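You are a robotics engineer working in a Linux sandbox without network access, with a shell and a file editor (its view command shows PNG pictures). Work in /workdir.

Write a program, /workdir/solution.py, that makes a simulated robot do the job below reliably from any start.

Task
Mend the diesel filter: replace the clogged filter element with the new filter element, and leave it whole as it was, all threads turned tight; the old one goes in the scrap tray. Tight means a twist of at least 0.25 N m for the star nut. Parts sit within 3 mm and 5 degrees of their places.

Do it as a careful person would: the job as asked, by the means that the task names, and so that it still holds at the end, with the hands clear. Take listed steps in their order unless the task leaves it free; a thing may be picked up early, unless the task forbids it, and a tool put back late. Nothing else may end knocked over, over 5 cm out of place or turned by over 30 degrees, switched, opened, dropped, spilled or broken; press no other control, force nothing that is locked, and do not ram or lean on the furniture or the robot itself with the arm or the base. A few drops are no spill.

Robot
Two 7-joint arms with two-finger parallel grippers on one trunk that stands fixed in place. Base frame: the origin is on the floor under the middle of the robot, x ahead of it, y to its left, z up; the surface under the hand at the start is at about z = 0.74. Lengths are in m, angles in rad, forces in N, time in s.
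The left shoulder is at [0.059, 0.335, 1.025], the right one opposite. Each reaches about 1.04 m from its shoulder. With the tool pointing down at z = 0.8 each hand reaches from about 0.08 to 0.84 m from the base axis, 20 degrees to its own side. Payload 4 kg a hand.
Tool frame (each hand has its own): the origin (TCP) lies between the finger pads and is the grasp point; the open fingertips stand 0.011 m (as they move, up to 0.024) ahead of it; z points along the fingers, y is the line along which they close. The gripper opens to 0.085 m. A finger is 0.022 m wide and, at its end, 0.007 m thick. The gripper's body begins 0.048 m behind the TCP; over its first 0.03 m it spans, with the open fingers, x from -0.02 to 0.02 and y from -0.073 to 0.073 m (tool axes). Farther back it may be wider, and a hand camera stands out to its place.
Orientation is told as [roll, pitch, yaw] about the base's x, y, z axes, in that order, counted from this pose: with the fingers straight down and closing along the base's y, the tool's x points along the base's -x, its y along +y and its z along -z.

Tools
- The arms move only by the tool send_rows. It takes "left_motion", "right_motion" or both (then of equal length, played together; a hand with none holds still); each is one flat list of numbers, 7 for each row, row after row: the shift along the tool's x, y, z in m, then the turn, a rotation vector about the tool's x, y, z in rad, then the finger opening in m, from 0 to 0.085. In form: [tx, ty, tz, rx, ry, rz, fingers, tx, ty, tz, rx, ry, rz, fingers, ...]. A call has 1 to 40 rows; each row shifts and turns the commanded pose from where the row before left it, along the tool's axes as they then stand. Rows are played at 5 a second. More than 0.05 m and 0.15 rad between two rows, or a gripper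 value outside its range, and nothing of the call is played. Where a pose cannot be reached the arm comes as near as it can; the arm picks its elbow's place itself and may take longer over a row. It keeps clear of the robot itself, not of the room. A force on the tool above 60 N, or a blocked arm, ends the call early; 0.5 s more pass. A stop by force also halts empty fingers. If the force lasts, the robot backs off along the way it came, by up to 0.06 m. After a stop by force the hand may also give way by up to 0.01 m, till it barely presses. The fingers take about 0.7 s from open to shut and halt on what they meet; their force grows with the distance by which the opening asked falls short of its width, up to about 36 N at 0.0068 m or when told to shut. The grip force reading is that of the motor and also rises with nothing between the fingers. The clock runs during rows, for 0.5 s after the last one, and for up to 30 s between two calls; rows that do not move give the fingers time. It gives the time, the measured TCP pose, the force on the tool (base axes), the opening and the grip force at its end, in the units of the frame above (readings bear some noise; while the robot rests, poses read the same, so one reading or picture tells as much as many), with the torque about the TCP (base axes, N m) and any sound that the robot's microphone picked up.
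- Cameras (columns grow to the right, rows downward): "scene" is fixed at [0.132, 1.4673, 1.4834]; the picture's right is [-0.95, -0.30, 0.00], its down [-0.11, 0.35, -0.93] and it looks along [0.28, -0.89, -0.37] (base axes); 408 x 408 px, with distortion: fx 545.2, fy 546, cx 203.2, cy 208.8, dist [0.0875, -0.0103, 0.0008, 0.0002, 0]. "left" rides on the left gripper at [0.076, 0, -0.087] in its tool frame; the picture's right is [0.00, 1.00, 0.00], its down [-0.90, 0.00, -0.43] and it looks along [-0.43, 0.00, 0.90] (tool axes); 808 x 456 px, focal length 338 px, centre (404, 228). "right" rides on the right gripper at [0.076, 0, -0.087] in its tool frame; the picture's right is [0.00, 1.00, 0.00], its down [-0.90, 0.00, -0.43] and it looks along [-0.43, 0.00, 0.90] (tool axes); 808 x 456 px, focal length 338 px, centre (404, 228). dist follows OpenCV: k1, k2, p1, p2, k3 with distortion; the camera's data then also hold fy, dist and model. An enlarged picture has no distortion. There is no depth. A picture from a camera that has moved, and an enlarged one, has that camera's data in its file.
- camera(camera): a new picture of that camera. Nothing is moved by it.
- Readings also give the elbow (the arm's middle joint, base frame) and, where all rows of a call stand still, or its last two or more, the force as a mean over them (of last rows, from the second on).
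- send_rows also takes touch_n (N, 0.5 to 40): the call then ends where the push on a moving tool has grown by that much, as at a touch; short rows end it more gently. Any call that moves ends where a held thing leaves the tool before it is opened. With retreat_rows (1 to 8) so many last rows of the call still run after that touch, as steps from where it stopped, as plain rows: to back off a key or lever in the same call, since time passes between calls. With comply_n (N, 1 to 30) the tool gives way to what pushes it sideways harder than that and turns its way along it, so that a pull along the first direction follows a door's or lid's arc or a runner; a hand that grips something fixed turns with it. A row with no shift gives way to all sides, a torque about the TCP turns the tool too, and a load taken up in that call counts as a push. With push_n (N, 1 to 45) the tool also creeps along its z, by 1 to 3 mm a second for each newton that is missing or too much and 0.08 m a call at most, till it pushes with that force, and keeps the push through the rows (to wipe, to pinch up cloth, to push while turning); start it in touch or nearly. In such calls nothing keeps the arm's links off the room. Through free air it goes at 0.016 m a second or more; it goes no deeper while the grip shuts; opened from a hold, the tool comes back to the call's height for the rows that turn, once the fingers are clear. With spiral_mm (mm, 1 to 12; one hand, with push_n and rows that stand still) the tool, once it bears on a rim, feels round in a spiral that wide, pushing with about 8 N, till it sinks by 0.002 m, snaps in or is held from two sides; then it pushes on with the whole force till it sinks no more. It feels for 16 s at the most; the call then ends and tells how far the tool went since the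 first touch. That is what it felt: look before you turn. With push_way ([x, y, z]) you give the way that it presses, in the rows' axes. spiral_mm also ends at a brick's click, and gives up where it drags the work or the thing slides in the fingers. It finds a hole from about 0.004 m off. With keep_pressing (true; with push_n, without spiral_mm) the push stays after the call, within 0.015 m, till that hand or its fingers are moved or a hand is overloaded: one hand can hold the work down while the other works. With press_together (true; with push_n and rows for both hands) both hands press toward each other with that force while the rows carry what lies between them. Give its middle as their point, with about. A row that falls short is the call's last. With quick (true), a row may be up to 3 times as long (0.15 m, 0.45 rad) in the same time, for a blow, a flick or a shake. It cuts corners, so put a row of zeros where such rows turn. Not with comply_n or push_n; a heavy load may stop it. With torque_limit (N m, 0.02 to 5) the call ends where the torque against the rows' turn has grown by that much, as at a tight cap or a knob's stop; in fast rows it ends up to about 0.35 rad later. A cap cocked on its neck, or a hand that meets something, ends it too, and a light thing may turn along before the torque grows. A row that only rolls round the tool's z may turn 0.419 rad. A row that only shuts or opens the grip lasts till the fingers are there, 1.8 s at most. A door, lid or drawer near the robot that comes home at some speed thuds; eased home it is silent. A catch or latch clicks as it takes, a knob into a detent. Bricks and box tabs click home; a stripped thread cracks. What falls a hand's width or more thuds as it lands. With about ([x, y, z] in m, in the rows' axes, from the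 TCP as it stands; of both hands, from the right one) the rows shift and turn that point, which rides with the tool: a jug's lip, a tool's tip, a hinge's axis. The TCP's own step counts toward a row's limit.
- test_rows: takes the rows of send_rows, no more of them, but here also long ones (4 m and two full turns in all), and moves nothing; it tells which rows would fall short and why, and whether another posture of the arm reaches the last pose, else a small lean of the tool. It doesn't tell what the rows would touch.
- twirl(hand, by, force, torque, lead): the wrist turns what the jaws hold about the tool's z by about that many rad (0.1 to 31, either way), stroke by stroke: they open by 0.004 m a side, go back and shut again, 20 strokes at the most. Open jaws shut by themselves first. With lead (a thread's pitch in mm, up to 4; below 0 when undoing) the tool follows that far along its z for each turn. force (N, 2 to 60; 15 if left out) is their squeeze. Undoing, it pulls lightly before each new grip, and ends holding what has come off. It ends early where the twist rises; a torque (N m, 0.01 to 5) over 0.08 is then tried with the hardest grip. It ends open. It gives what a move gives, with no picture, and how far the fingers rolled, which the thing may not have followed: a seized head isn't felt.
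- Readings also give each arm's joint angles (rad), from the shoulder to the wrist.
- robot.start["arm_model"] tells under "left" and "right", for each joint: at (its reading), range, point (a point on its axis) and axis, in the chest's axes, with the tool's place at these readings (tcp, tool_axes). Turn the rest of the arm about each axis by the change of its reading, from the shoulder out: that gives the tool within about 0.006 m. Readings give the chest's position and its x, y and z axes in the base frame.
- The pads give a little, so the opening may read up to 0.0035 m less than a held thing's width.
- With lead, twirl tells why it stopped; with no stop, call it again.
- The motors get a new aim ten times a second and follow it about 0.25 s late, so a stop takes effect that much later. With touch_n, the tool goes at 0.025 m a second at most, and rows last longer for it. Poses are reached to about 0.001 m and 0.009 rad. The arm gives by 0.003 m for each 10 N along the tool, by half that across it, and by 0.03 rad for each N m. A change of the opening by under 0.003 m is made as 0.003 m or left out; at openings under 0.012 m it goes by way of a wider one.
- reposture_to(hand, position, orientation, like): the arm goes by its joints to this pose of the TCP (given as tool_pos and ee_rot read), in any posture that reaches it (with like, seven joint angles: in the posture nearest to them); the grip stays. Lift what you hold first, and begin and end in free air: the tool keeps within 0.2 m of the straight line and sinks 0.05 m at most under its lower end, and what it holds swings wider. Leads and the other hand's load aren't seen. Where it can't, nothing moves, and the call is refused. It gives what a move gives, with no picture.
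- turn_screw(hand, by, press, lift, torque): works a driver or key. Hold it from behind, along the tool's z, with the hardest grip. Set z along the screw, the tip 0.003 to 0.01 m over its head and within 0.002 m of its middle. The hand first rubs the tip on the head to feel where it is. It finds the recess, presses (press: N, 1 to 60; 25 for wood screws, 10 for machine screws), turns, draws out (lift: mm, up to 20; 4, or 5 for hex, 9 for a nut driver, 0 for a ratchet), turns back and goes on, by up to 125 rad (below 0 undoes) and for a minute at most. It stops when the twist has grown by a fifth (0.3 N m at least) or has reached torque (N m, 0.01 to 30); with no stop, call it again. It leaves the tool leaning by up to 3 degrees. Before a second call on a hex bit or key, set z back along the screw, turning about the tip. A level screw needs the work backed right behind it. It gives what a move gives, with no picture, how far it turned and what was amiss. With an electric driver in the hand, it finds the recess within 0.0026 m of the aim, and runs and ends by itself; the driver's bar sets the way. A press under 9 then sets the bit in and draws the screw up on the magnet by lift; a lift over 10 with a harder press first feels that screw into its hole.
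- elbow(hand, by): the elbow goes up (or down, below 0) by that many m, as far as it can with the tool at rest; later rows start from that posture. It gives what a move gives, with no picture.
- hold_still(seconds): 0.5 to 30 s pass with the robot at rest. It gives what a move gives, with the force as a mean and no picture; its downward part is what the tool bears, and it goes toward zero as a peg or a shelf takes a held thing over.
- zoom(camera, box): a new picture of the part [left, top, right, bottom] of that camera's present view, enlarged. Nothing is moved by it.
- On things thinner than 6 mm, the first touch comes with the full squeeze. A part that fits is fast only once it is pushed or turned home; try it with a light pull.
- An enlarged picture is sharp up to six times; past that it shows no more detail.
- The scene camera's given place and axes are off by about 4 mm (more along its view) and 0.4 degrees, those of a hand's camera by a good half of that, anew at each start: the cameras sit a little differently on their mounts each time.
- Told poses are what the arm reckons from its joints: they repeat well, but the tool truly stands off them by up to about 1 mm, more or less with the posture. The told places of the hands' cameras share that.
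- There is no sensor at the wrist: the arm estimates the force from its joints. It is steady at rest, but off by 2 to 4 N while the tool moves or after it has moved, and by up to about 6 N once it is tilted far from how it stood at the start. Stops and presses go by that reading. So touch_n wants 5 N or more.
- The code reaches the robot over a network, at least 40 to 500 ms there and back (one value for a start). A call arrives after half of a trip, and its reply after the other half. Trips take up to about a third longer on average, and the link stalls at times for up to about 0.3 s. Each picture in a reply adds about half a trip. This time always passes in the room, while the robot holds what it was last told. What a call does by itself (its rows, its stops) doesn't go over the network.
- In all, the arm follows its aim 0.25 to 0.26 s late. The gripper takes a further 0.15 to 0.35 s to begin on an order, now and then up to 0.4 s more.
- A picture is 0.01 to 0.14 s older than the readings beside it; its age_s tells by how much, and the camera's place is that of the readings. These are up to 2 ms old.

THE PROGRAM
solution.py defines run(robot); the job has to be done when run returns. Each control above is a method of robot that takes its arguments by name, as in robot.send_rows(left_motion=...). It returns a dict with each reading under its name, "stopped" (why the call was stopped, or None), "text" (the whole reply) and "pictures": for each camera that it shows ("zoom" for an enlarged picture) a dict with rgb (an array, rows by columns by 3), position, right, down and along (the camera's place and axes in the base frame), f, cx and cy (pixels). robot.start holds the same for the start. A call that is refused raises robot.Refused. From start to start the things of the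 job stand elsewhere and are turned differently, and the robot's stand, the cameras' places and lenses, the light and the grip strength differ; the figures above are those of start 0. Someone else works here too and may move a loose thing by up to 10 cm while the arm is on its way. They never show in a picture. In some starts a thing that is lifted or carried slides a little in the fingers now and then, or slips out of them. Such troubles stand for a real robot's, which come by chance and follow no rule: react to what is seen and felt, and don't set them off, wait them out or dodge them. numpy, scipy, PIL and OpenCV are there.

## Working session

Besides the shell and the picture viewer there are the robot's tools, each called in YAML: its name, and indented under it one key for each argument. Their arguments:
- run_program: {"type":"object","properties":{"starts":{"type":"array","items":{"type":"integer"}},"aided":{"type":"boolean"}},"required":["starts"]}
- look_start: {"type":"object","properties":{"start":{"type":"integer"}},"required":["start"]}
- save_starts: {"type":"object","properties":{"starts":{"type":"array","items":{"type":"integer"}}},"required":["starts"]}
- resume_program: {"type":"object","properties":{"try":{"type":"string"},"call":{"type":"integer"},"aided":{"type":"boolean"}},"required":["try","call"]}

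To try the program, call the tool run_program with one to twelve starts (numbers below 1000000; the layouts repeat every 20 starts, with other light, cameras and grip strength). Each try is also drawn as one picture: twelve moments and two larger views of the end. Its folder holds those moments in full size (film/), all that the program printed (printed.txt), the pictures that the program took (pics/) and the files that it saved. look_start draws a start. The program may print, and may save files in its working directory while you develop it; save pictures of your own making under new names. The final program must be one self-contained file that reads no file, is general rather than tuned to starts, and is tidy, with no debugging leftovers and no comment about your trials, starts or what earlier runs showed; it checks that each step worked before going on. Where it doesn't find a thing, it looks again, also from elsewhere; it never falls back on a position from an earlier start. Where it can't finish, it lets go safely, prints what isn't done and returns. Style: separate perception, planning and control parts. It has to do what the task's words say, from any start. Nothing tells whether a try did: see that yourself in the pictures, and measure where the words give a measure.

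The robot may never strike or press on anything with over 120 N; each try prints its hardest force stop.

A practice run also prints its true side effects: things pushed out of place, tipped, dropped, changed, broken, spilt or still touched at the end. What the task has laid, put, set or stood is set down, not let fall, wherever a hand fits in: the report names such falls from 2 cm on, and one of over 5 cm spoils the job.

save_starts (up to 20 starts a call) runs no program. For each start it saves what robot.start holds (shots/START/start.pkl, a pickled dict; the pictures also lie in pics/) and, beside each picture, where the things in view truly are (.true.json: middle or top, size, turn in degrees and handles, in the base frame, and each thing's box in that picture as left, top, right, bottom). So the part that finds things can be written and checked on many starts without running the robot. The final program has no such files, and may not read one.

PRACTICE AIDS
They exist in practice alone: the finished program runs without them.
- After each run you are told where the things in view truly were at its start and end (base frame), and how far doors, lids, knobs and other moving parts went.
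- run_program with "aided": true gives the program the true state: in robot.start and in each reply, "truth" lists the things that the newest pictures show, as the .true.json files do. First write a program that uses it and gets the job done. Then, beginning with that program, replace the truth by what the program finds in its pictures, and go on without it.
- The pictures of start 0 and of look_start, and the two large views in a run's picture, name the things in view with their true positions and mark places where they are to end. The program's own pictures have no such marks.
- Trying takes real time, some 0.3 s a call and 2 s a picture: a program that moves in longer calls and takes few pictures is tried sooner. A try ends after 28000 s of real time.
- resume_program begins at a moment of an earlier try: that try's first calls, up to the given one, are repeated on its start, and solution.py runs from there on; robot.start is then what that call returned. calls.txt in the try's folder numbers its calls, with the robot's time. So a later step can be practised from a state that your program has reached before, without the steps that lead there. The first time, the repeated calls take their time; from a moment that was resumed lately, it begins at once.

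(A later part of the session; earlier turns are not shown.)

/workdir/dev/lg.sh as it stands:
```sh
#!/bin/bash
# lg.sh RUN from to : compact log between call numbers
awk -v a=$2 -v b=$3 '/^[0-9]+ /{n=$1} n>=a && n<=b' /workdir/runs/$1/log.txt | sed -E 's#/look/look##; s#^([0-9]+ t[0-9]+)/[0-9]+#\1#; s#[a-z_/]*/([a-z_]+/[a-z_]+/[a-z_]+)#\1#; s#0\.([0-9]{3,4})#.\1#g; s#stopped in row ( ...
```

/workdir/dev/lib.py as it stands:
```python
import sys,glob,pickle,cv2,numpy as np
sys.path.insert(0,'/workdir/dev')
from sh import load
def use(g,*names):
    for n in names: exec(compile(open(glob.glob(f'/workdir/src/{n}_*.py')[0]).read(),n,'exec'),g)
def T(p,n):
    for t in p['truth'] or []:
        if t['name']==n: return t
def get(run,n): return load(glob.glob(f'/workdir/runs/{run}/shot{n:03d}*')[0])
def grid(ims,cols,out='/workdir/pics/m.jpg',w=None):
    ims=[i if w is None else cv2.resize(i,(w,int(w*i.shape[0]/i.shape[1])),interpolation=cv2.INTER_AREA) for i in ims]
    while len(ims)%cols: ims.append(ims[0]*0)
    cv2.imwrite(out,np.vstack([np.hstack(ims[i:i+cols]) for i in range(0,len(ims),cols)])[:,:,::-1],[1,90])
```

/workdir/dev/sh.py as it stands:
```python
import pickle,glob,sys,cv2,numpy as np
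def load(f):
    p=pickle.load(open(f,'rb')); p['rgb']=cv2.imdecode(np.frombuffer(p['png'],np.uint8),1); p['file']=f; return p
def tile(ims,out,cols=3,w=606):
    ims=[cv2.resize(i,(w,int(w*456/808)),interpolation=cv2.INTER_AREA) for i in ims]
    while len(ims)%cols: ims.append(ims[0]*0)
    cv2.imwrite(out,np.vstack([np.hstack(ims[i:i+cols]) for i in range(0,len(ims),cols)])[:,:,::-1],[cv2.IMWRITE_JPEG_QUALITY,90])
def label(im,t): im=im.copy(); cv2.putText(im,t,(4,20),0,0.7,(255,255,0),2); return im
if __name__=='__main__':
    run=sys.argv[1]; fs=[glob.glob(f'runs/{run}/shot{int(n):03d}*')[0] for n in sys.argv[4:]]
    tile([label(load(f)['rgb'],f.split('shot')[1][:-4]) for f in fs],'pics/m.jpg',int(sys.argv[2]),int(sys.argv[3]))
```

```bash
cd /workdir; cat src/c_perception.py
```

```text
# ======================================================================================
# Perception
# ======================================================================================

REACHES = (2 * MM, MM, 0.6 * MM)      # how far from the model a fit seeks edges, round by round
WIDE_REACHES = (4 * MM, 2.5 * MM, 1.5 * MM, MM, 0.6 * MM)


@dataclass
class Body:
    """A shape at a pose; `slack` is how far a fit may shift and turn it (0 holds it fixed)."""
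    shape: Shape
    pose: Pose
    slack: tuple = (0,) * 6


class View:
    """A picture and its camera. For a hand camera, `tool` and `opening` place the fingers,
    and `mount` is the camera's shift and turn from its told place, in the tool's axes."""

    def __init__(self, picture, tool=None, opening=0.0, mount=np.zeros(6)):
        self.rgb = cv2.GaussianBlur(picture["rgb"].astype(np.float32), (0, 0), 0.8)
        self.vivid = 3 * self.rgb - 2 * self.rgb.mean(2, keepdims=True)     # edges of hue outweigh those of shade
        self.told = Pose(picture["position"], np.column_stack([picture[k] for k in ("right", "down", "along")]))
        self.focal = picture["f"]
        self.centre = np.array([picture["cx"], picture["cy"]])
        self.tool = tool
        self.set_mount(mount)
        self.clear = np.zeros(self.rgb.shape[:2], np.uint8)
        self.clear[3:-3, 3:-3] = 1
        if tool is not None:
            for corners in finger_blocks(opening):
                outline = cv2.convexHull(self.project(tool.to_world(corners)).astype(np.int32))
                cv2.fillConvexPoly(self.clear, outline, 0)

    def camera_with(self, mount):
        if self.tool is None:
            return self.told
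        return self.told.nudged((np.reshape(mount, (2, 3)) @ self.tool.R.T).ravel())

    def set_mount(self, mount):
        self.mount = np.array(mount)
        self.camera = self.camera_with(mount)

    def project(self, points, camera=None):
        local = (camera or self.camera).to_local(points)
        return local[..., :2] / np.maximum(local[..., 2:], 0.01) * self.focal + self.centre

    def pixel_size(self, point):
        return float(np.linalg.norm(point - self.camera.p)) / self.focal

    def shows(self, pixels):
        return sample(self.clear, pixels, cv2.INTER_NEAREST) > 0

    def normals(self, points, tangents):
        along = unit(self.project(points + 0.1 * MM * tangents) - self.project(points))
        return np.stack([-along[..., 1], along[..., 0]], -1)

    def nearest_edges(self, pixels, normals, reach):
        """Offset along each normal to the likeliest edge within `reach` pixels, and its contrast."""
        steps = np.arange(-np.ceil(reach) - 1.5, np.ceil(reach) + 1.6, 0.5)
        colours = sample(self.vivid, pixels[:, None] + steps[:, None] * normals[:, None])
        contrast = np.linalg.norm(colours[:, 2:] - colours[:, :-2], axis=2) / (colours[:, 1:-1].mean(2) + 40)
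        before, middle, after = contrast[:, :-2], contrast[:, 1:-1], contrast[:, 2:]
        steps = steps[2:-2]
        merit = (middle >= before) * (middle > after) * middle / (middle + 0.1) * np.exp(-(steps / reach) ** 2)
        best = np.arange(len(pixels)), merit.argmax(1)
        bend = np.minimum(before[best] - 2 * middle[best] + after[best], -1e-6)
        offsets = steps[best[1]] + np.clip(0.25 * (before[best] - after[best]) / bend, -0.5, 0.5)
        return offsets, middle[best] * (merit[best] > 0)

    def edge_directions(self, blur):
        """Per pixel, the doubled angle of the edge normal as a vector, long for clear edges."""
        smooth = cv2.GaussianBlur(self.vivid, (0, 0), max(0.4, 0.4 * blur))
        dx, dy = (cv2.Sobel(smooth, -1, *order) / (8 * (smooth.mean(2, keepdims=True) + 40))
                  for order in ((1, 0), (0, 1)))
        doubled = np.dstack([(dx * dx - dy * dy).sum(2), (2 * dx * dy).sum(2)])
        doubled /= np.linalg.norm(doubled, axis=2, keepdims=True) + 0.06 ** 2
        return cv2.GaussianBlur(doubled * self.clear[..., None], (0, 0), 0.7 * blur)


def sample(image, pixels, how=cv2.INTER_LINEAR):
    """The image's values at any array of (column, row) places; 0 outside."""
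    places = np.asarray(pixels, np.float32).reshape(-1, 2)
    padded = np.pad(places, ((0, 512 - len(places) % 512), (0, 0))).reshape(-1, 512, 2)
    values = cv2.remap(image, padded, None, how).reshape(-1, *image.shape[2:])
    return values[:len(places)].reshape(np.shape(pixels)[:-1] + image.shape[2:])


def finger_reach(opening):
    """How far the fingertips stand ahead of the TCP."""
    return (8 + 13 * np.sqrt(max(0.0, 1 - (opening / 0.086) ** 2))) * MM


def finger_blocks(opening):
    """Corners, in the tool's frame, of the blocks that enclose the fingers and their links."""
    pad, tip = opening / 2 / MM, finger_reach(opening) / MM
    sections = np.array([(tip + 1, 12, pad - 1, pad + 9), (tip - 12, 13, pad - 1, pad + 16),
                         (tip - 36, 14, pad - 1, pad + 20), (tip - 38, 21, pad - 6, pad + 25),
                         (-55, 22, 0, 75)])
    for side in (1, -1):
        for pair in zip(sections, sections[1:]):
            yield MM * np.array([(x, side * y, z) for z, half, *span in pair for x in (-half, half) for y in span])


def in_sight(points, view, screens):
    """Which points the picture shows, with these bodies in the way."""
    seen = view.shows(view.project(points))
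    for screen in screens:
        seen &= ~screen.shape.hides(screen.pose.to_local(points), screen.pose.to_local(view.camera.p), 1.5 * MM)
    return seen


def facing_edges(body, view):
    """The body's edge points and tangents that it doesn't itself hide, in the base frame."""
    eye = body.pose.to_local(view.camera.p)
    points, tangents = body.shape.edges(eye)
    free = ~body.shape.hides(points, eye, -0.5 * MM)
    return body.pose.to_world(points[free]), tangents[free] @ body.pose.R.T


def facing_patch(part, pose, view):
    """The points for reading the part's colour that it doesn't itself hide, in the base frame."""
    return pose.to_world(part.patch[~part.shape.hides(part.patch, pose.to_local(view.camera.p), -3 * MM)])


def match_edges(body, view, screens, reach):
    """Pairs the body's visible edge points with edges of the picture up to `reach` away."""
    points, tangents = facing_edges(body, view)
    seen = in_sight(points, view, screens)
    points, normals = points[seen], view.normals(points[seen], tangents[seen])
    pixels = view.project(points)
    offsets, contrast = view.nearest_edges(pixels, normals, max(2.0, reach / view.pixel_size(body.pose.p)))
    return body.pose.to_local(points), normals, np.sum(pixels * normals, 1) + offsets, offsets, contrast


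def fit(bodies, views, screens=(), reaches=REACHES, mount_slack=(0,) * 6):
    """Moves the bodies, and the camera's mount if it has slack, onto the pictures' edges."""
    starts = [body.pose for body in bodies]
    mount = views[0].mount
    slack = np.array([body.slack for body in bodies] + [mount_slack], float)

    def changes(scaled):
        change = np.zeros_like(slack)
        change[slack > 0] = scaled * slack[slack > 0]
        return change

    def misfit(scaled):
        change = changes(scaled)
        errors = []
        for index, view, (points, normals, found, _, contrast) in matches:
            pixels = view.project(starts[index].nudged(change[index]).to_world(points),
                                  view.camera_with(mount + change[-1]))
            error = np.sum(pixels * normals, 1) - found
            errors.append(np.sign(error) * np.sqrt(np.log1p((error / softness) ** 2)) * contrast / (contrast + 0.1))
        return np.concatenate(errors + [scaled])

    scaled = np.zeros(np.count_nonzero(slack))
    for reach in reaches:
        softness = max(0.7, 0.4 * reach / views[0].pixel_size(starts[0].p))
        matches = [(index, view, match_edges(body, view, [*screens, *bodies[:index], *bodies[index + 1:]], reach))
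                   for index, body in enumerate(bodies) for view in views]
        scaled = least_squares(misfit, scaled, x_scale="jac", ftol=1e-4, max_nfev=15).x
        change = changes(scaled)
        for body, start, step in zip(bodies, starts, change):
            body.pose = start.nudged(step)
        for view in views:
            view.set_mount(mount + change[-1])


def support(body, view, screens=()):
    """Of the body's edge samples: how many the picture confirms, how many it shows, and how many face it."""
    _, _, _, offsets, contrast = match_edges(body, view, screens, MM)
    close = abs(offsets) < max(1.0, 0.35 * MM / view.pixel_size(body.pose.p))
    confirmed = np.sum(close * np.clip(contrast / 0.06 - 0.5, 0, 1))
    return confirmed, max(len(offsets), 20), len(facing_edges(body, view)[0])


class Palette:
    """Tells the colours of the job apart by their tint against that of the wooden board."""

    RANGES = {"wood": (-0.08, 0.25, -0.25, 0.3), "brass": (-0.35, -0.06, -0.6, -0.03),
              "dark": (-0.3, -0.08, 0.14, 0.45), "green": (-2, -0.35, -0.4, 0.3),
              "blue": (-2, -0.3, 0.45, 2), "red": (0.4, 3, -0.2, 0.6), "yellow": (-0.1, 0.3, -1.9, -0.3),
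              "soot": (-0.3, 0.2, -0.1, 0.45), "steel": (-0.3, -0.04, 0.07, 0.45)}

    def __init__(self, view):
        """Until the board is found, its tint is judged by the bench, which fills the view and is greyer."""
        self.wood = np.median(self.tint(view.rgb[view.clear > 0]), 0) + [0.01, -0.08]

    @staticmethod
    def tint(colours):
        return np.log((colours[..., ::2] + 4) / (colours[..., 1:2] + 4))

    def adapt(self, view, board):
        pixels = view.project(board.to_world(BOARD.patch))
        self.wood = np.median(self.tint(sample(view.rgb, pixels[view.shows(pixels)])), 0)

    def mask(self, colour, view):
        """Where the picture has this colour. Brass also counts where it glares; steel only as wire."""
        red, blue = np.moveaxis(self.tint(view.rgb) - self.wood, -1, 0)
        low_red, high_red, low_blue, high_blue = self.RANGES[colour]
        within = (low_red < red) & (red < high_red) & (low_blue < blue) & (blue < high_blue)
        glare = view.rgb[..., :2].min(-1) > min(235, 1.7 * np.median(view.rgb[..., 1]))
        if colour == "steel":
            return self._near_wires(view, within) * view.clear
        return np.float32(within | glare if colour == "brass" else within & ~glare) * view.clear

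    @staticmethod
    def _near_wires(view, within):
        """The surroundings of the thin, bright lines that lie within this mask, lettering on blue apart."""
        width = int(4 * MM / view.pixel_size(at_height(view.camera.p, BOARD_TOP))) | 1
        disc = cv2.getStructuringElement(cv2.MORPH_ELLIPSE, (width + 2, width + 2))
        ground = cv2.morphologyEx(view.rgb, cv2.MORPH_OPEN, disc)
        wires = within & (view.rgb[..., 2] > 1.2 * ground[..., 2] + 8) & (ground[..., 2] < 1.15 * ground[..., 0])
        return cv2.dilate(np.float32(wires), disc)


class Finder:
    """Finds parts in one picture, in which the bodies `screens` may hide them."""

    def __init__(self, view, palette, screens=()):
        self.view, self.screens = view, list(screens)
        self.mask = cache(lambda colour: palette.mask(colour, view))
        self.directions = cache(view.edge_directions)

    def locate(self, part, guess, radius, spread=0.0, lean=0.0, floor=None):
        """The part's pose within `radius` and `spread` (of yaw) of the guess, or None.
        The search follows the heights that `floor` tells, if that is given."""
        model, found = part.seen_as(guess), []
        lean = max(lean, 0.2 * guess.is_fallen)
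        slack = (10 * MM, 10 * MM, 3 * MM, lean, lean, 0.2 if model.period else 0)
        count = 4 if radius > 20 * MM else 1
        for pose in self._candidates(model, guess, radius, min(spread, model.period / 2), count, floor):
            body = Body(model.shape, pose, slack)
            fit([body], [self.view], self.screens, WIDE_REACHES if lean > 0.1 else REACHES)
            found.append(body.pose)
        return next(iter(self.ranked(part, found)), None)

    def locate_loose(self, part, near, radius, floor):
        """The poses, standing or lying, that the picture allows for the part round this place."""
        spot = at_height(near, floor(near))
        found = [self.locate(part, Pose(spot), radius, TURN, floor=floor)
                 or self.locate(part, Pose(spot), radius, TURN, 0.2, floor)]
        for lean, spin in part.rests:
            axes = Rotation.from_euler("zy", (spin, lean), degrees=True).as_matrix()
            found.append(self.locate(part, part.resting(axes, spot), radius, TURN, floor=floor))
        return found

    def ranked(self, part, poses, weight=lambda pose: 1.0):
        """Those of the poses (or None) that the picture confirms, the best first and one for each place."""
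        merits = {pose: self.merit(part, pose) * weight(pose) for pose in poses if pose is not None}
        kept = []
        for pose in sorted(merits, key=merits.get, reverse=True):
            if merits[pose] > 0 and all(flat_distance(part.middle(pose), part.middle(other)) > 20 * MM for other in kept):
                kept.append(pose)
        return kept

    def merit(self, part, pose):
        """How well the picture confirms the part at this pose; 0 where it doesn't."""
        part = part.seen_as(pose)
        confirmed, shown, facing = support(Body(part.shape, pose), self.view, self.screens)
        points = facing_patch(part, pose, self.view)
        points = points[in_sight(points, self.view, self.screens)]
        coloured = np.sum(sample(self.mask(part.colour), self.view.project(points))) / max(len(points), 3)
        sure = confirmed > part.least_support * shown and shown > part.least_visible * facing and coloured > 0.45
        return (confirmed - 0.4 * shown) * sure

    def _candidates(self, part, guess, radius, spread, count, floor=None):
        """The best poses of a grid search by colour and edge direction, narrowed step by step."""
        pixel = self.view.pixel_size(guess.p)
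        step = max(min(radius / 20, part.radius / 8), min(1.5 * pixel, radius / 4))
        run = np.arange(-round(radius / step), round(radius / step) + 1) * step
        x, y = np.meshgrid(run, run)
        shifts = np.dstack([x, y, 0 * x])[np.hypot(x, y) <= radius + step / 2]
        middle = Pose(guess.to_world(part.height / 2 * UP))
        if floor:
            shifts[:, 2] = floor(middle.p + shifts) - floor(middle.p)
        colour = self._colour_shares(part, guess, shifts)
        shifts = shifts[colour > 0.25 * colour.max()]
        if not len(shifts):
            return
        turns = min(12 if guess.is_fallen else 7, int(np.ceil(spread * part.radius / max(step, 2 * MM))))
        poses = [Pose.upright(middle.p, yaw) @ middle.inverse() @ guess
                 for yaw in np.linspace(-spread, spread, 2 * turns + 1)]
        directions = self.directions(max(round(step / pixel), 1))
        scores = np.array([self._scores(part, pose, shifts, directions) for pose in poses])
        for _ in range(count):
            turn, cell = np.unravel_index(scores.argmax(), scores.shape)
            if scores[turn, cell] <= 0:
                return
            pose = poses[turn].shifted(shifts[cell])
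            scores[max(turn - 2, 0):turn + 3, np.linalg.norm(shifts - shifts[cell], axis=1) < max(3 * step, 10 * MM)] = 0
            if step > 1.6 * pixel:
                yield from self._candidates(part, pose, 3 * step, 1.2 * spread / max(turns, 1), 1)
            else:
                yield pose

    def _colour_shares(self, part, pose, shifts):
        points = facing_patch(part, pose, self.view)[::1 + len(part.patch) // 24] + shifts[:, None]
        return sample(self.mask(part.colour), self.view.project(points)).sum(1) / max(points.shape[1], 1)

    def _scores(self, part, pose, shifts, directions):
        view = self.view
        colour = self._colour_shares(part, pose, shifts)
        likely = colour > min(0.4, 0.6 * colour.max())
        points, tangents = facing_edges(Body(part.shape, pose), view)
        stride = 1 + len(points) // 100
        points = points[::stride] + shifts[likely, None]
        x, y = np.moveaxis(view.normals(points, tangents[::stride]), -1, 0)
        found = sample(directions, view.project(points))
        scores = np.zeros(len(shifts))
        scores[likely] = np.mean(found[..., 0] * (x * x - y * y) + found[..., 1] * 2 * x * y, 1) + 0.15 * colour[likely]
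        return scores

    def locate_held(self, part, guess, closing_axis):
        """The pose of a part in the fingers, which may have slid down or swung about their closing axis."""
        middle = part.grip_height * UP
        for swing in (0, 0.1, -0.1, 0.2, -0.2, 0.35, -0.35):
            axes = rotation(swing * closing_axis) @ guess.R
            swung = Pose(guess.to_world(middle) - axes @ middle, axes)
            found = [self.locate(part, swung.shifted(-slide * MM * UP), 8 * MM, 0.3, lean=0.1) for slide in (0, 5, 10)]
            found = self.ranked(part, found, lambda pose: np.exp(-abs(pose.p[2] - guess.p[2]) / (60 * MM)))
            if not found:
                continue
            pose = found[0]
            if np.linalg.norm(pose.R[:, 2] - guess.R[:, 2]) * part.height < 0.8 * MM:
                unswung = rotation(np.cross(pose.R[:, 2], guess.R[:, 2])) @ pose.R
                return self.locate(part, Pose(pose.p, unswung), 2 * MM) or pose
            return pose
        return None

    def share(self, colour, points):
        """For each row of points: how many of them show, and how many show this colour (as shares)."""
        seen = in_sight(points.reshape(-1, 3), self.view, self.screens).reshape(points.shape[:-1])
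        return seen.mean(-1), np.mean(seen * sample(self.mask(colour), self.view.project(points)), -1)


class Eye:
    """The hand camera of an arm."""

    def __init__(self, robot, arm):
        self.robot, self.arm = robot, arm
        self.mount = np.zeros(6)
        self.first = View(robot.start["pictures"][arm.side], arm.pose, arm.width)
        self.palette = Palette(self.first)
        self.in_tool = arm.pose.inverse() @ self.first.told

    def look(self, screens=(), close_on=None):
        """A Finder for a new picture: the whole one, or one enlarged on the body `close_on`."""
        box = self._box_round(close_on) if close_on else None
        if box:
            picture = self.robot.zoom(camera=self.arm.side, box=box)["pictures"]["zoom"]
        else:
            picture = self.robot.camera(camera=self.arm.side)["pictures"][self.arm.side]
        return Finder(View(picture, self.arm.pose, self.arm.width, self.mount), self.palette, screens)

    def _box_round(self, body):
        size = np.array(self.first.rgb.shape[1::-1])
        pixels = self.first.project(body.pose.to_world(body.shape.loops[:, :3]), self.arm.pose @ self.in_tool)
        low, high = np.clip(pixels.min(0) - 25, 0, size), np.clip(pixels.max(0) + 25, 0, size)
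        share = max(np.max((high - low) / size), 0.45)
        if share > 0.9:
            return None
        corner = np.clip((low + high - share * size) / 2, 0, (1 - share) * size)
        return [int(value) for value in (*corner, *(corner + share * size))]

    def calibrate(self, sightings, mounted, foot_height):
        """Sets the camera's mount from (finder, filter pose) pairs taken with the wrist turned
        differently, and gives the filter's pose. Only the true mount lets them all agree."""
        views = [finder.view for finder, _ in sightings]
        middle = at_height(np.mean([pose.p for _, pose in sightings], 0), foot_height)
        shift = np.mean([(middle - pose.p) @ finder.view.tool.R for finder, pose in sightings], 0)
        for view in views:
            view.set_mount(np.r_[shift, 0, 0, 0])
        mount_slack = (3 * MM,) * 3 + (0.004,) * 3
        standing = (5 * MM, 5 * MM, 0.2 * MM, 0, 0, 0.1)
        bodies = [Body(assembly(mounted).shape, Pose(middle, sightings[0][1].R), standing)]
        fit(bodies, views, reaches=np.array([4, 2.5, 1.5, 1]) * MM, mount_slack=mount_slack)
        nut = Finder(views[-1], self.palette).locate(NUT, bodies[0].pose.shifted(NUT.seat * UP), 6 * MM, TURN)
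        if nut is not None:
            bodies = [Body(assembly(mounted[:-1]).shape, bodies[0].pose, standing),
                      Body(NUT.shape, Pose(at_height(nut.p, foot_height + NUT.seat), nut.R), standing)]
            fit(bodies, views, mount_slack=mount_slack)
        self.mount = views[0].mount
        self.first.set_mount(self.mount)
        return bodies[0].pose
```

```bash
cd /workdir; cat src/b_models.py
```

```text
# ======================================================================================
# Part models. Figures are in millimetres, from the middle of the part's foot.
# ======================================================================================

def edge_loop(x, y, z, seen="top"):
    """Rows of (point, tangent, facing) along a closed, counter-clockwise outline.

    A sample shows when its facing points to the eye: from the "top", from the "bottom", where
    the wall of the outline is in sight ("near") or where it is not ("far").
    """
    points = np.column_stack([x, y, np.full(len(x), z)]) * MM
    tangents = unit(np.roll(points, -1, 0) - np.roll(points, 1, 0))
    outward = np.cross(tangents, UP)
    facing = {"top": 0 * outward + UP, "bottom": 0 * outward - UP, "near": outward, "far": -outward}[seen]
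    return np.hstack([points, tangents, facing])


def ring(radius, z, seen="top"):
    angles = np.linspace(0, TURN, int(np.clip(2.5 * radius, 24, 80)), endpoint=False)
    return edge_loop(radius * np.cos(angles), radius * np.sin(angles), z, seen)


def star_radius(angles):
    return sum(c * np.cos(5 * k * angles) for k, c in enumerate((18.63, 2.68, -0.56, 0.13)))


def star(z):
    angles = np.linspace(0, TURN, 100, endpoint=False)
    return edge_loop(star_radius(angles) * np.cos(angles), star_radius(angles) * np.sin(angles), z)


def coil(lift):
    turns = np.linspace(0, 5, 120)
    z = np.interp(turns, (0, 1, 4, 5), (0, 2.2, 21.3, 23.5)) + lift
    return edge_loop(10.2 * np.cos(TURN * turns), 10.2 * np.sin(TURN * turns), z, "near")[1:-1]


def rectangle(half_x, half_y, z, seen="top"):
    run = np.linspace(-0.88, 0.88, 24)
    one = np.ones_like(run)
    loop = edge_loop(half_x * np.r_[one, -run, -one, run], half_y * np.r_[run, one, -run, -one], z, seen)
    return loop.reshape(4, -1, 9)[:, 1:-1].reshape(-1, 9)


def wall(*profile, scale=np.ones_like):
    """A grid of points and normals on the wall with this rising (radius, z) profile.
    It is round, unless `scale` varies the radius with the angle."""
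    def spokes(offset):
        angles = np.linspace(0, TURN, 73) + offset
        return (scale(angles) * [np.cos(angles), np.sin(angles), 0 * angles]).T[:, None]

    profile = np.array(profile, float) * MM
    rows = [(*(start + share * run), *unit(run)) for start, run in zip(profile, np.diff(profile, axis=0))
            for share in np.linspace(0, 1, 2 + int(np.linalg.norm(run) / (3 * MM)))]
    radius, z, outward, upward = np.transpose(rows)[..., None]
    normals = np.cross(spokes(0.01) - spokes(-0.01), outward * spokes(0) + upward * UP)
    return radius * spokes(0) + z * UP, unit(normals)


def patch(*circles):
    """Points on these (radius, z) circles of a part's surface, at which its colour is read."""
    return np.vstack([ring(radius, z)[::3, :3] for radius, z in circles])


class Shape:
    """What a camera sees of a part: edges, round walls, and the solid that hides things."""

    def __init__(self, loops, walls=(), solid=((0, 0), (0, 1))):
        self.loops = np.vstack(loops)
        self.walls = list(walls)
        radius, z = np.array(solid, float).T * MM
        self.levels = np.arange(z[0], z[-1] + 0.1 * MM, MM)
        self.radii = np.interp(self.levels, z, radius)

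    def under(self, other, height, with_edges):
        """This shape with another standing in it on the same axis, `height` up."""
        lift = height * UP
        loops = [self.loops, other.loops + np.r_[lift, np.zeros(6)]] if with_edges else [self.loops]
        levels = np.arange(self.levels[0], max(self.levels[-1], other.levels[-1] + height) + 0.1 * MM, MM)
        radii = np.maximum(np.interp(levels, self.levels, self.radii, 0, 0),
                           np.interp(levels - height, other.levels, other.radii, 0, 0))
        return Shape(loops, self.walls + [(grid + lift, normals) for grid, normals in other.walls],
                     np.column_stack([radii, levels]) / MM)

    def edges(self, eye):
        """Points and tangents of the edges that face `eye`, all in the part's frame."""
        loops = self.loops[np.sum(self.loops[:, 6:] * (eye - self.loops[:, :3]), 1) > 0]
        points, tangents = [loops[:, :3]], [loops[:, 3:6]]
        for grid, normals in self.walls:
            facing = np.sum(normals * (eye - grid), -1)
            for a, b in ((np.s_[:-1], np.s_[1:]), (np.s_[:, :-1], np.s_[:, 1:])):
                turns = facing[a] * facing[b] < 0
                share = (facing[a][turns] / (facing[a] - facing[b])[turns])[:, None]
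                point = grid[a][turns] * (1 - share) + grid[b][turns] * share
                normal = normals[a][turns] * (1 - share) + normals[b][turns] * share
                points.append(point)
                tangents.append(unit(np.cross(normal, eye - point)))
        return np.vstack(points), np.vstack(tangents)

    def hides(self, points, eye, margin):
        """Which points the solid, grown by `margin`, hides from `eye` (in the part's frame)."""
        rays = eye - points
        share = (self.levels - points[:, 2:]) / np.where(abs(rays[:, 2:]) < MM, MM, rays[:, 2:])
        off_axis = np.hypot(points[:, :1] + share * rays[:, :1], points[:, 1:2] + share * rays[:, 1:2])
        between = (share * np.linalg.norm(rays, axis=1, keepdims=True) > MM) & (share < 1)
        return np.any(between & (off_axis < self.radii + margin), 1)


@dataclass(eq=False, repr=False)
class Part:
    """A thing of the job: its shape, where and what its colour is, and how it is gripped."""
    name: str
    shape: Shape
    patch: np.ndarray
    colour: str
    height: float
    radius: float
    period: float = 0.0         # yaw after which it looks the same; 0 for round parts
    seat: float = 0.0           # its foot above the filter's foot when it is in place
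    grip_height: float = 0.0    # the TCP above its foot
    grip_width: float = 0.0
    mouth: float = 0.0          # the stud's tip above its foot when the tip meets its hole
    least_support: float = 0.48     # share of its visible edges that a picture has to confirm
    least_visible: float = 0.4      # share of its edges that has to be in sight
    fallen: "Part" = None           # how it looks and is gripped when it doesn't stand upright
    rests: tuple = ()               # the (lean, spin) in which it can then lie, in degrees

    def seen_as(self, pose):
        return self.fallen if pose.is_fallen and self.fallen else self

    def middle(self, pose):
        return pose.to_world(self.seen_as(pose).height / 2 * UP)

    def post(self, pose):
        """The x, y, radius and top of an upright cylinder round it."""
        middle, half = self.middle(pose), self.seen_as(pose).height / 2
        cos, sin = abs(np.cos(pose.lean)), np.sin(pose.lean)
        return (*middle[:2], np.hypot(self.radius, half * sin), middle[2] + half * cos + self.radius * sin)

    def resting(self, axes, spot):
        """Its pose with these axes, its middle above the spot and its lowest point level with it."""
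        lowest = min((grid @ axes[2]).min() for grid, _ in self.fallen.shape.walls)
        return Pose(spot - at_height(self.middle(Pose(0 * UP, axes)), lowest), axes)

    def can_fall(self, rests, **changes):
        """This part, able to lie in these rests, in which it differs by these changes."""
        return replace(self, rests=rests, fallen=replace(self, period=TURN, **changes))


DOME_WALL = [(33.7, 12)] + [(16 + 17.7 * np.cos(a), 56.7 + 19.7 * np.sin(a)) for a in np.linspace(0, np.pi / 2, 8)]
DOME_PROFILE = [(31.6, 0), (31.6, 6), (40.5, 6.1), (40.5, 10.4), (34.3, 10.5), *DOME_WALL[1:], (15, 76.5), (15, 85)]
CARTRIDGE = Shape([ring(28, 80), ring(4.3, 80), ring(27.6, 0, "near")], [wall((27.5, 6), (27.5, 74))],
                  [(27.3, 0), (27.3, 79)])
LYING_CARTRIDGE = dict(shape=Shape([ring(4.3, 80), ring(4.3, 0, "bottom")], [wall((9, 0), (27.7, 0), (27.7, 80), (9, 80))],
                                   [(27.3, 1), (27.3, 79)]),
                       patch=patch((27, 20), (27, 60)), grip_height=52 * MM)

BOARD = Part("board", Shape([rectangle(160, 400, 12)]), rectangle(120, 340, 12)[:, :3], "wood",
             12 * MM, 430 * MM, period=TURN / 2)
TRAY = Part("scrap tray", Shape([rectangle(64, 74, 2, "near"), rectangle(65, 75, 29, "far")]),
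            rectangle(56, 66, 24)[::3, :3], "red", 30 * MM, 95 * MM, period=TURN / 2, least_visible=0.3)
BOWL = Part("filter bowl",
            Shape([rectangle(59.8, 85, 0, "near"), rectangle(60, 85, 10.7, "far"), ring(35.5, 75), ring(38.3, 75),
                   ring(41, 75, "far"), ring(3, 165)],
                  solid=[(38, 12), (38, 64), (41, 66), (41, 74), (4, 74.1), (4, 164)]),
            rectangle(54, 79, 11)[::2, :3], "blue", 165 * MM, 100 * MM, period=TURN / 2, least_visible=0.2)
OLD_ELEMENT = Part("clogged element", CARTRIDGE, patch((12, 80), (22, 80)), "dark", 80 * MM, 28 * MM,
                   seat=26 * MM, grip_height=77 * MM, grip_width=56 * MM, least_support=0.55
                   ).can_fall([(90, 0)], **LYING_CARTRIDGE, colour="soot")
NEW_ELEMENT = Part("new element", CARTRIDGE, patch((12, 80), (22, 80)), "brass", 80 * MM, 28 * MM,
                   seat=26 * MM, grip_height=85 * MM, grip_width=56 * MM, least_support=0.55
                   ).can_fall([(90, 0)], **LYING_CARTRIDGE, colour="yellow")
PLATE = Part("pressure plate",
             Shape([ring(24, 13), ring(20.9, 13), ring(23.5, 2, "near")],
                   solid=[(23, 0), (23, 12), (12, 12.1), (12, 30)]),
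             patch((22.5, 13)), "brass", 30 * MM, 24 * MM,
             seat=106 * MM, grip_height=23 * MM, grip_width=47 * MM, least_support=0.6
             ).can_fall([(180, 0), (90, 0)], height=13 * MM, grip_height=6.5 * MM, patch=patch((10, 0), (19, 0), (23, 6)),
                        shape=Shape([ring(4.3, 0, "bottom")], [wall((9, 0), (23.7, 0), (23.7, 13), (9, 13))],
                                    [(23, 1), (23, 12)]))
SPRING = Part("spring", Shape([ring(11.4, 25), ring(9, 25), coil(2.5)[::2]]), patch((10.3, 4), (10.3, 13), (10.3, 22)), "steel",
              26 * MM, 12 * MM, seat=110 * MM, grip_height=34 * MM, grip_width=22.4 * MM
              ).can_fall([(90, 0), (90, 120), (90, 240)], grip_height=16 * MM,
                         shape=Shape([coil(0), coil(2.5)], [wall((11.4, 0), (11.4, 26))]))
DOME = Part("dome",
            Shape([ring(41, 8.3, "near"), ring(41, 10.2, "far"), ring(15.3, 85), ring(4.3, 85)], [wall(*DOME_WALL)],
                  [(33, 0), (33, 8), (41, 8.3), (41, 10.2), *DOME_WALL, (15.3, 84.5)]),
            patch((25, 73)), "green", 85 * MM, 41 * MM,
            seat=69 * MM, grip_height=98 * MM, grip_width=31.5 * MM, mouth=72 * MM, least_visible=0.3
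            ).can_fall([(97, 0), (180, 0)], grip_height=48 * MM, grip_width=67 * MM, patch=patch((33, 20), (33, 55)),
                       shape=Shape([ring(4.3, 85)], [wall((30, 0), *DOME_PROFILE, (9, 85))], DOME_PROFILE))
NUT = Part("star nut", Shape([star(25)], solid=[(8, 0), (8, 12), (21, 12.1), (21, 24)]),
           patch((4, 25), (8, 25)), "dark", 25 * MM, 22 * MM,
           period=TURN / 5, seat=154 * MM, grip_height=30 * MM, grip_width=39.6 * MM,
           least_support=0.57, least_visible=0.6
           ).can_fall([(180, 0), (160, 0), (46, 0), (53, 36), (90, 36)], grip_height=18.5 * MM, patch=patch((14, 12), (14, 25)),
                      shape=Shape([ring(4, 0, "bottom"), ring(10.1, 0, "bottom")],
                                  [wall((10.1, 0), (10.1, 12)), wall((0.9, 12), (1, 12), (1, 25), (0.9, 25), scale=star_radius)],
                                  [(10, 1), (10, 12), (17, 12.1), (17, 24)]))

BOWL_POSTS = [(np.array([x, y, 0]) * MM, radius * MM, top * MM) for side in (1, -1)     # base plate and unions
              for x, y, radius, top in ((30, side * 55, 38, 12), (-30, side * 55, 38, 12), (0, side * 60, 22, 50))]
SPRING_COIL = ring(10.3, 29)[:, :3]     # the spring's top coil, from the foot of the plate that carries it
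NUT_PITCH = 1.25 * MM
NUT_TRAVEL = 7.5 * MM                   # from its seat to the thread's start
NUT_OFF_CENTRE = 1.3 * MM               # held by one lobe against two, its axis lies this far off the TCP
BENCH_HEIGHT = 0.74
BOARD_TOP = BENCH_HEIGHT + BOARD.height
TRAY_FLOOR = 4 * MM
BASE_PLATE = 11 * MM


def assembly(mounted):
    """The bowl with these parts in place, as one part. The nut's turn is left open."""
    shape = BOWL.shape
    for part in mounted:
        shape = shape.under(part.shape, part.seat, with_edges=part is not NUT)
    return replace(BOWL, shape=shape, height=max([BOWL.height] + [part.seat + part.height for part in mounted]))
```

```bash
cd /workdir; dev/lg.sh 028_start62 108 140 210 | grep -v 'NONE near' | head -90
```

```text
108 zoom #28 pick/grasp/glance
  locate clogged element 0.1s .5339 .0192 .7776 yaw -0.0 lean 0.0 moved 0.4 -0.4 0.1 m 41 err -1.1 -0.8 -0.4
109 t240 pick/grasp/move 2  p .5336 .0185 .8548 r -.005 -.551 -.082 F 0.1 0.3 -1.1 Mz 0.31 w .0788 j7 1.892
110 t242 grasp/shut_on/set_fingers 1  p .5336 .0190 .8550 r -.004 -.551 -.080 F -1.6 0.5 -2.0 Mz 0.14 w .0556 j7 1.89
111 t248 pick/draw_off_stud/feel 30 {'touch_n': 12.0} p .5337 .0193 1.0053 r -.002 -.551 -.080 F -1.6 0.2 -4.2 Mz 0.24 w .0552 j7 2.18
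112 t250 carry/travel/move 12  p .5340 -.0319 1.0137 r -.005 -.560 -.141 F -2.0 -3.1 -1.1 Mz 0.43 w .0224 j7 2.19 STOP3 the held thing left the tool
>>> Trying again: a part slipped out of the fingers.
113 t251 regroup/set_fingers 1  p .5364 -.0272 1.0126 r .009 -.557 -.138 F 0.4 -2.0 -2.9 Mz 0.28 w .0848 j7 2.187
114 t253 regroup/wait hold_still {'seconds': 1.0} p .5364 -.0272 1.0126 r .009 -.557 -.138 F 0.2 -2.1 -3.0 Mz 0.28 w .0848 j7 2.187
115 t258 tour/travel/move 24  p .5374 -.0290 1.0784 r -.005 -.011 2.492 F 0.8 0.8 -2.6 Mz 0.16 w .0848 j7 .113
116 camera #29 regroup/search/scan
  T clogged element .536 -.006 .778 -134.0 0
  T filter bowl .535 -.006 .752 -98.0 0
  locate clogged element 0.3s .5357 -.0065 .7752 yaw -0.0 lean 0.0 moved 0.7 25.9 12.2 m 61 err -0.3 -0.5 -2.8
  locate clogged element 5.7s .5749 -.0028 .7899 yaw -174.7 lean 88.5 moved 79.9 29.6 -0.8 m 31 err 38.9 3.2 11.9
117 t268 tour/travel/move 12  p .5351 -.0320 1.0306 r .986 F -1.8 0.6 -1.9 Mz 0.03 w .0848 j7 1.539
118 camera #30 regroup/search/scan
  locate clogged element 0.3s .5354 -.0070 .7760 yaw -0.0 lean 0.0 moved 0.5 25.3 13.0 m 59 err -0.6 -1.0 -2.0
  locate clogged element 5.6s .5781 -.0038 .7900 yaw 159.0 lean 85.6 moved 83.2 28.5 -0.7 m 19 err 42.1 2.2 12.0
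119 t280 tour/travel/move 23  p .5355 -.0323 1.0301 r -2.295 F 0.2 -0.1 -1.8 Mz 0.13 w .0848 j7 -1.255
120 camera #31 regroup/search/scan
  locate clogged element 4.4s .5713 -.0061 .7910 yaw 176.8 lean 88.5 moved 76.4 26.2 0.3 m 26 err 35.3 -0.1 13.0
121 t289 tour/travel/move 11  p .4999 .1002 1.0804 r 2.651 F -1.0 0.2 -1.9 Mz 0.1 w .0848 j7 .162
122 camera #32 regroup/search/scan
  locate clogged element 4.9s .5674 .0054 .7891 yaw -159.3 lean 99.9 moved 107.4 -94.6 -1.6 m 16 err 31.4 11.4 11.1
123 t298 tour/travel/move 12  p .5003 .1005 1.0297 r 1.153 F -0.9 0.9 -1.1 Mz 0.09 w .0848 j7 1.553
124 camera #33 regroup/search/scan
125 t309 tour/travel/move 23  p .5007 .1000 1.0300 r -2.126 F -1.2 -0.9 -2.8 Mz -0.01 w .0848 j7 -1.178
126 camera #34 regroup/search/scan
  locate clogged element 0.2s .5342 -.0113 .7710 yaw -0.0 lean 0.0 moved 34.2 -111.3 8.0 m 18 err -1.8 -5.3 -7.0
  locate clogged element 5.0s .5732 -.0255 .7886 yaw 170.2 lean 93.3 moved 113.2 -125.5 -2.1 m 11 err 37.2 -19.5 10.6
  locate clogged element 0.0s .5347 .0169 .7883 yaw -0.0 lean 0.0 moved 0.8 -2.7 2.8 m 24 err -1.3 22.9 10.3
  locate clogged element 0.0s .5348 .0180 .7908 yaw -0.0 lean 0.0 moved 0.8 -1.6 -2.2 m 24 err -1.2 24.0 12.8
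  locate clogged element 0.0s .5350 .0190 .8099 yaw -0.0 lean 0.0 moved 1.0 -0.6 1.9 m 22 err -1.0 25.0 31.9
127 zoom #35 regroup/search/scan
  locate clogged element 0.0s .5346 .0172 .7887 yaw -0.0 lean 0.0 moved -0.2 -0.7 -2.0 m 16 err -1.4 23.2 10.7
  locate clogged element 0.0s .5346 .0170 .7881 yaw -0.0 lean 0.0 moved 0.7 -2.6 2.6 m 16 err -1.4 23.0 10.1
  locate clogged element 0.0s .5346 .0174 .7891 yaw -0.0 lean 0.0 moved 0.7 -2.2 -3.9 m 16 err -1.4 23.4 11.1
128 zoom #36 regroup/sight/glance
  locate star nut 0.2s .3926 .0197 .7412 yaw -100.6 lean 0.0 moved 0.7 1.1 0.4 m 52 err -1.4 -0.3 1.2
129 t322 scrap/travel/move 17  p .4492 -.1412 1.0795 r -.005 .318 2.261 F -1.3 -0.9 -2.3 Mz 0.38 w .0848 j7 .126
130 zoom #37 scrap/sight/glance
  locate scrap tray 0.2s .5363 -.2486 .7432 yaw -0.4 lean 0.0 moved 0.1 -0.3 -1.1 m 43 err 1.3 -3.6 -12.8
131 t328 hover_over/travel/move 24  p .5352 .0175 .9755 r .002 -.553 -.087 F -1.7 -0.8 -1.9 Mz 0.28 w .0848 j7 2.075
132 t329 approach/hover_over/set_fingers 1  p .5352 .0174 .9755 r .002 -.553 -.086 F -1.6 -0.8 -2.0 Mz 0.28 w .078 j7 2.075
133 zoom #38 hover_over/sight/glance
134 zoom #39 hover_over/sight/sight_filter
135 camera #40 hover_over/sight/sight_filter
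  locate filter bowl 0.8s .5336 -.0065 .7517 yaw -7.9 lean 0.0 moved -0.3 -26.1 -0.3 m 115 err -1.4 -0.5 -0.3
136 camera #41 hover_over/sight/scan
  locate clogged element 0.3s .5364 -.0070 .7746 yaw -0.0 lean 0.0 moved 2.7 -0.5 11.6 m 28 err 0.4 -1.0 -3.4
  locate clogged element 0.1s .5344 -.0064 .7766 yaw -0.0 lean 0.0 moved 0.7 0.1 -1.4 m 40 err -1.6 -0.4 -1.4
  locate clogged element 0.0s .5340 -.0061 .7773 yaw -0.0 lean 0.0 moved 0.3 0.4 -8.2 m 36 err -2.0 -0.1 -0.7
137 zoom #42 hover_over/sight/scan
  locate clogged element 0.0s .5344 -.0063 .7772 yaw -0.0 lean 0.0 moved 0.0 0.1 0.5 m 42 err -1.6 -0.3 -0.8
  locate clogged element 0.0s .5344 -.0063 .7771 yaw -0.0 lean 0.0 moved 0.8 0.2 -0.9 m 42 err -1.6 -0.3 -0.9
138 t337 hover_over/travel/move 2  p .5348 -.0056 .9746 r .002 -.553 -.119 F 1.0 0.0 -1.6 Mz 0.33 w .078 j7 2.084
139 zoom #43 hover_over/sight/glance
  locate clogged element 0.2s .5346 -.0065 .7773 yaw -0.0 lean 0.0 moved 0.2 -0.2 0.1 m 36 err -1.4 -0.5 -0.7
140 t339 grasp/travel/move 5  p .5353 -.0060 .8845 r .002 -.555 -.118 F -0.8 -0.8 -1.0 Mz 0.18 w .078 j7 1.899
```

```bash
cd /workdir; dev/lg.sh 028_start71 52 60 210 | grep -v 'NONE near' | head -40;  dev/lg.sh 028_start71 108 116 210 | grep -v 'NONE near' | head -40; ls runs/028_start71/*.pkl | sed 's/.*\///' | tr '\n' ' '
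```

```text
52 t141 unscrew/grip_nut/roll 13  p .6364 .0705 .9430 r .000 F -0.1 0.7 1.7 Mz 0.07 w .062 j7 2.388
53 zoom #13 unscrew/grip_nut/glance
  T star nut .635 .071 .913 126.0 0
  locate star nut 0.3s .6366 .0708 .9127 yaw -17.6 lean 0.0 moved 0.0 0.1 1.2 m 48 err 1.6 -0.2 -0.3
54 t143 grip_nut/shut_on/set_fingers 1  p .6365 .0695 .9430 r .006 F 2.7 -1.4 1.9 Mz 0.11 w .0396 j7 2.384
55 t148 unscrew/turn_nut/roll 15  p .6349 .0695 .9439 r -1.255 F 1.8 -2.7 1.5 Mz 0.0 w .0396 j7 -1.943
56 t150 unscrew/thread_holds/feel 5 {'touch_n': 5.0} p .6355 .0719 .9511 r -1.253 F -0.4 1.7 0.9 Mz 0.09 w .0396 j7 -1.946
57 t151 pick/draw_off_stud/feel 2 {'touch_n': 12.0} p .6347 .0715 .9577 r -1.253 F 0.1 1.0 0.9 Mz 0.05 w .0396 j7 -1.955
58 t153 carry/travel/move 9  p .4954 .0726 .7945 r -1.366 F -0.8 0.3 1.3 Mz 0.1 w .0396 j7 -1.627
59 zoom #14 set_down/sight_held/look
  T star nut .496 .074 .768 48.0 0
  locate star nut 0.1s .4971 .0675 .7658 yaw -94.5 lean 21.4 moved -0.9 0.4 1.0 m 11 err 1.1 -6.5 -2.2
  locate_held star nut 2.4s .4971 .0675 .7658 yaw -94.5 lean 21.4 moved 0.3 -5.4 1.6 m 11 err 1.1 -6.5 -2.2
60 t157 carry/travel/move 4  p .4950 .0674 .7941 r .066 .370 -1.353 F 1.0 0.1 0.3 Mz 0.19 w .0396 j7 -1.96
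108 zoom #28 pick/grasp/glance
  locate clogged element 0.1s .6369 .0707 .7777 yaw -0.0 lean 0.0 moved 1.1 0.2 0.7 m 39 err 1.9 0.7 -0.3
109 t235 pick/grasp/move 2  p .6365 .0705 .8542 r -.001 -.546 .077 F -0.2 -0.6 1.3 Mz 0.11 w .0788 j7 2.124
110 t237 grasp/shut_on/set_fingers 1  p .6365 .0706 .8543 r -.001 -.546 .077 F -0.2 -0.6 1.3 Mz 0.11 w .0556 j7 2.124
111 t239 pick/draw_off_stud/feel 30 {'touch_n': 12.0} p .6369 .0708 .8986 r -.005 -.548 .081 F 0.1 0.3 1.7 Mz -0.03 w .0448 j7 2.166 STOP9 the held thing left the tool
>>> Trying again: a part slipped out of the fingers.
112 t241 regroup/set_fingers 1  p .6372 .0708 .8982 r -.005 -.548 .081 F -0.7 -0.1 1.2 Mz 0.03 w .0852 j7 2.166
113 t243 regroup/wait hold_still {'seconds': 1.0} p .6372 .0708 .8982 r -.005 -.548 .081 F -0.8 0.0 1.2 Mz 0.01 w .0852 j7 2.166
114 t244 regroup/rise_to/move 4  p .6366 .0709 .9701 r -.005 -.548 .081 F 1.1 -1.1 1.0 Mz 0.14 w .0852 j7 2.246
115 t250 tour/travel/move 25  p .6182 .0797 1.0802 r .000 .052 2.712 F 0.3 -1.0 0.8 Mz 0.15 w .0852 j7 .145
116 camera #29 regroup/search/scan
  T clogged element .636 0.07 .778 -93.0 0
  locate clogged element 0.3s .6379 .0704 .7784 yaw -0.0 lean 0.0 moved 0.4 -0.1 15.4 m 44 err 1.9 0.4 0.4
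  locate clogged element 0.1s .6384 .0701 .7814 yaw -0.0 lean 0.0 moved 2.2 -1.0 3.4 m 43 err 2.4 0.1 3.4
  locate clogged element 0.0s .6385 .0700 .7827 yaw -0.0 lean 0.0 moved 2.4 -1.0 -2.8 m 44 err 2.5 0.0 4.7
  locate clogged element 0.0s .6387 .0698 .7900 yaw -0.0 lean 0.0 moved 2.5 -1.3 -3.0 m 30 err 2.7 -0.2 12.0
  locate clogged element 0.0s .6387 .0699 .7977 yaw -0.0 lean 0.0 moved 2.6 -1.2 -2.8 m 44 err 2.7 -0.1 19.7
  locate clogged element 0.0s .6388 .0698 .8002 yaw -0.0 lean 0.0 moved 2.7 -1.3 -7.8 m 44 err 2.8 -0.2 22.2
  locate clogged element 0.0s .6388 .0699 .8091 yaw -0.0 lean 0.0 moved 2.6 -1.1 -6.4 m 39 err 2.8 -0.1 31.1
  locate clogged element 0.0s .6386 .0700 .8191 yaw -0.0 lean 0.0 moved 2.5 -1.0 -3.9 m 42 err 2.6 0.0 41.1
  locate clogged element 0.0s .6384 .0702 .8318 yaw -0.0 lean 0.0 moved 2.3 -0.9 1.3 m 37 err 2.4 0.2 53.8
  locate clogged element 0.0s .6385 .0702 .8379 yaw -0.0 lean 0.0 moved 2.4 -0.9 -0.1 m 40 err 2.5 0.2 59.9
shot001_calibrate.pkl shot002_calibrate.pkl shot003_calibrate.pkl shot004_free_spots.pkl shot005_glance.pkl shot006_glance.pkl shot007_glance.pkl shot008_glance.pkl shot009_glance.pkl shot010_glance.pkl shot011_glance.pkl shot012_glance.pkl shot013_glance.pkl shot014_sight_held.pkl shot015_glance.pkl shot016_free_spots.pkl shot017_glance.pkl shot018_glance.pkl shot019_sight_held.pkl shot020_glance.pkl shot021_free_spots.pkl shot022_glance.pkl shot023_glance.pkl shot024_sight_held.pkl shot025_glance.pkl shot026_glance.pkl shot027_glance.pkl shot028_glance.pkl shot029_scan.pkl shot030_scan.pkl shot031_glance.pkl shot032_glance.pkl shot033_glance.pkl shot034_glance.pkl shot035_glance.pkl shot036_sight_held.pkl shot037_glance.pkl shot038_sight_filter.pkl shot039_glance.pkl shot040_glance.pkl shot041_sight_held.pkl shot042_filter_in_place.pkl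 shot043_glance.pkl shot044_sight_filter.pkl shot045_glance.pkl shot046_glance.pkl shot047_scan.pkl shot048_scan.pkl shot049_glance.pkl shot050_sight_filter.pkl shot051_glance.pkl shot052_free_spots.pkl shot053_glance.pkl shot054_sight_filter.pkl shot055_glance.pkl shot056_free_spots.pkl shot057_glance.pkl shot058_sight_filter.pkl shot059_glance.pkl shot060_free_spots.pkl shot061_glance.pkl shot062_scan.pkl shot063_scan.pkl shot064_glance.pkl shot065_glance.pkl shot066_glance.pkl shot067_sight_held.pkl shot068_filter_in_place.pkl shot069_glance.pkl shot070_glance.pkl shot071_fit_spring.pkl shot072_scan.pkl shot073_scan.pkl shot074_scan.pkl shot075_scan.pkl shot076_scan.pkl shot077_scan.pkl shot078_scan.pkl shot079_scan.pkl shot080_scan.pkl shot081_scan.pkl shot082_scan.pkl shot083_scan.pkl shot084_scan.pkl shot085_scan.pkl shot086_scan.pkl shot087_scan.pkl shot088_scan.pkl shot089_scan.pkl shot090_scan.pkl 
```

```bash
cd /workdir; cat dev/e4.py; cat dev/v.py | head -30; python3 dev/v.py 2 640 028_71:14 028_71:13 028_70:14 028_66:14
```

```text
# replay of the looks at held parts, with the guess as logged and with it 7 mm too high
from e1 import *
def job(run):
    pal=palette(run); out=[]; L=open(f'/workdir/runs/{run}/log.txt').read().split('\n'); n=None
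    for l in L:
        m=re.match(r'\d+ (zoom|camera) #(\d+) (\S+)',l)
        if m: n=int(m[2])
        m=re.match(r' +locate_held (.+?) [\d.]+s (?:NONE near (\S+) (\S+) (\S+)|(\S+) (\S+) (\S+) yaw (\S+) .* moved (\S+) (\S+) (\S+))',l)
        if not m: continue
        P=NM[m[1]]; g=np.array([float(x) for x in m.groups()[1:4]]) if m[2] else np.array([float(x) for x in m.groups()[4:7]])-np.array([float(x) for x in m.groups()[8:]])*1e-3
        p=get(run,n); t=truth(p['truth']); F=Finder(mk(p,p['mount']),pal)
        if P not in t: continue
        R=[F.locate_held(P,Pose.upright(g+dz*UP,np.radians(float(m[8] or 0))),p['R'][:,1]) for dz in (0,.007)]
        out.append((P.name,f'{run}:{n}',[None if q is None else (q.p-t[P][0].p)*1e3 for q in R]))
    return out
if __name__=='__main__':
    runs=sorted(r for r in os.listdir('/workdir/runs') if r[:3] in sys.argv[1].split(','))
    with mp.Pool(2) as pool: R=sum(pool.map(job,runs,1),[])
    for name in NM:
        X=[r for r in R if r[0]==name]
        for k in (0,1):
            E=np.array([r[2][k] for r in X if r[2][k] is not None])
            if len(E): print(name,f'{len(E)}/{len(X)} rms',np.sqrt((E**2).mean(0)).round(1),'max',abs(E).max(0).round(1),end=' | ' if k==0 else '\n')
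# v.py cols width run:shot ... -> pics/m.jpg
from lib import *
from sh import tile,label
tile([label(get(a.split(':')[0].replace('_','_start'),int(a.split(':')[1]))['rgb'],a) for a in sys.argv[3:]],'/workdir/pics/m.jpg',int(sys.argv[1]),int(sys.argv[2]))
```

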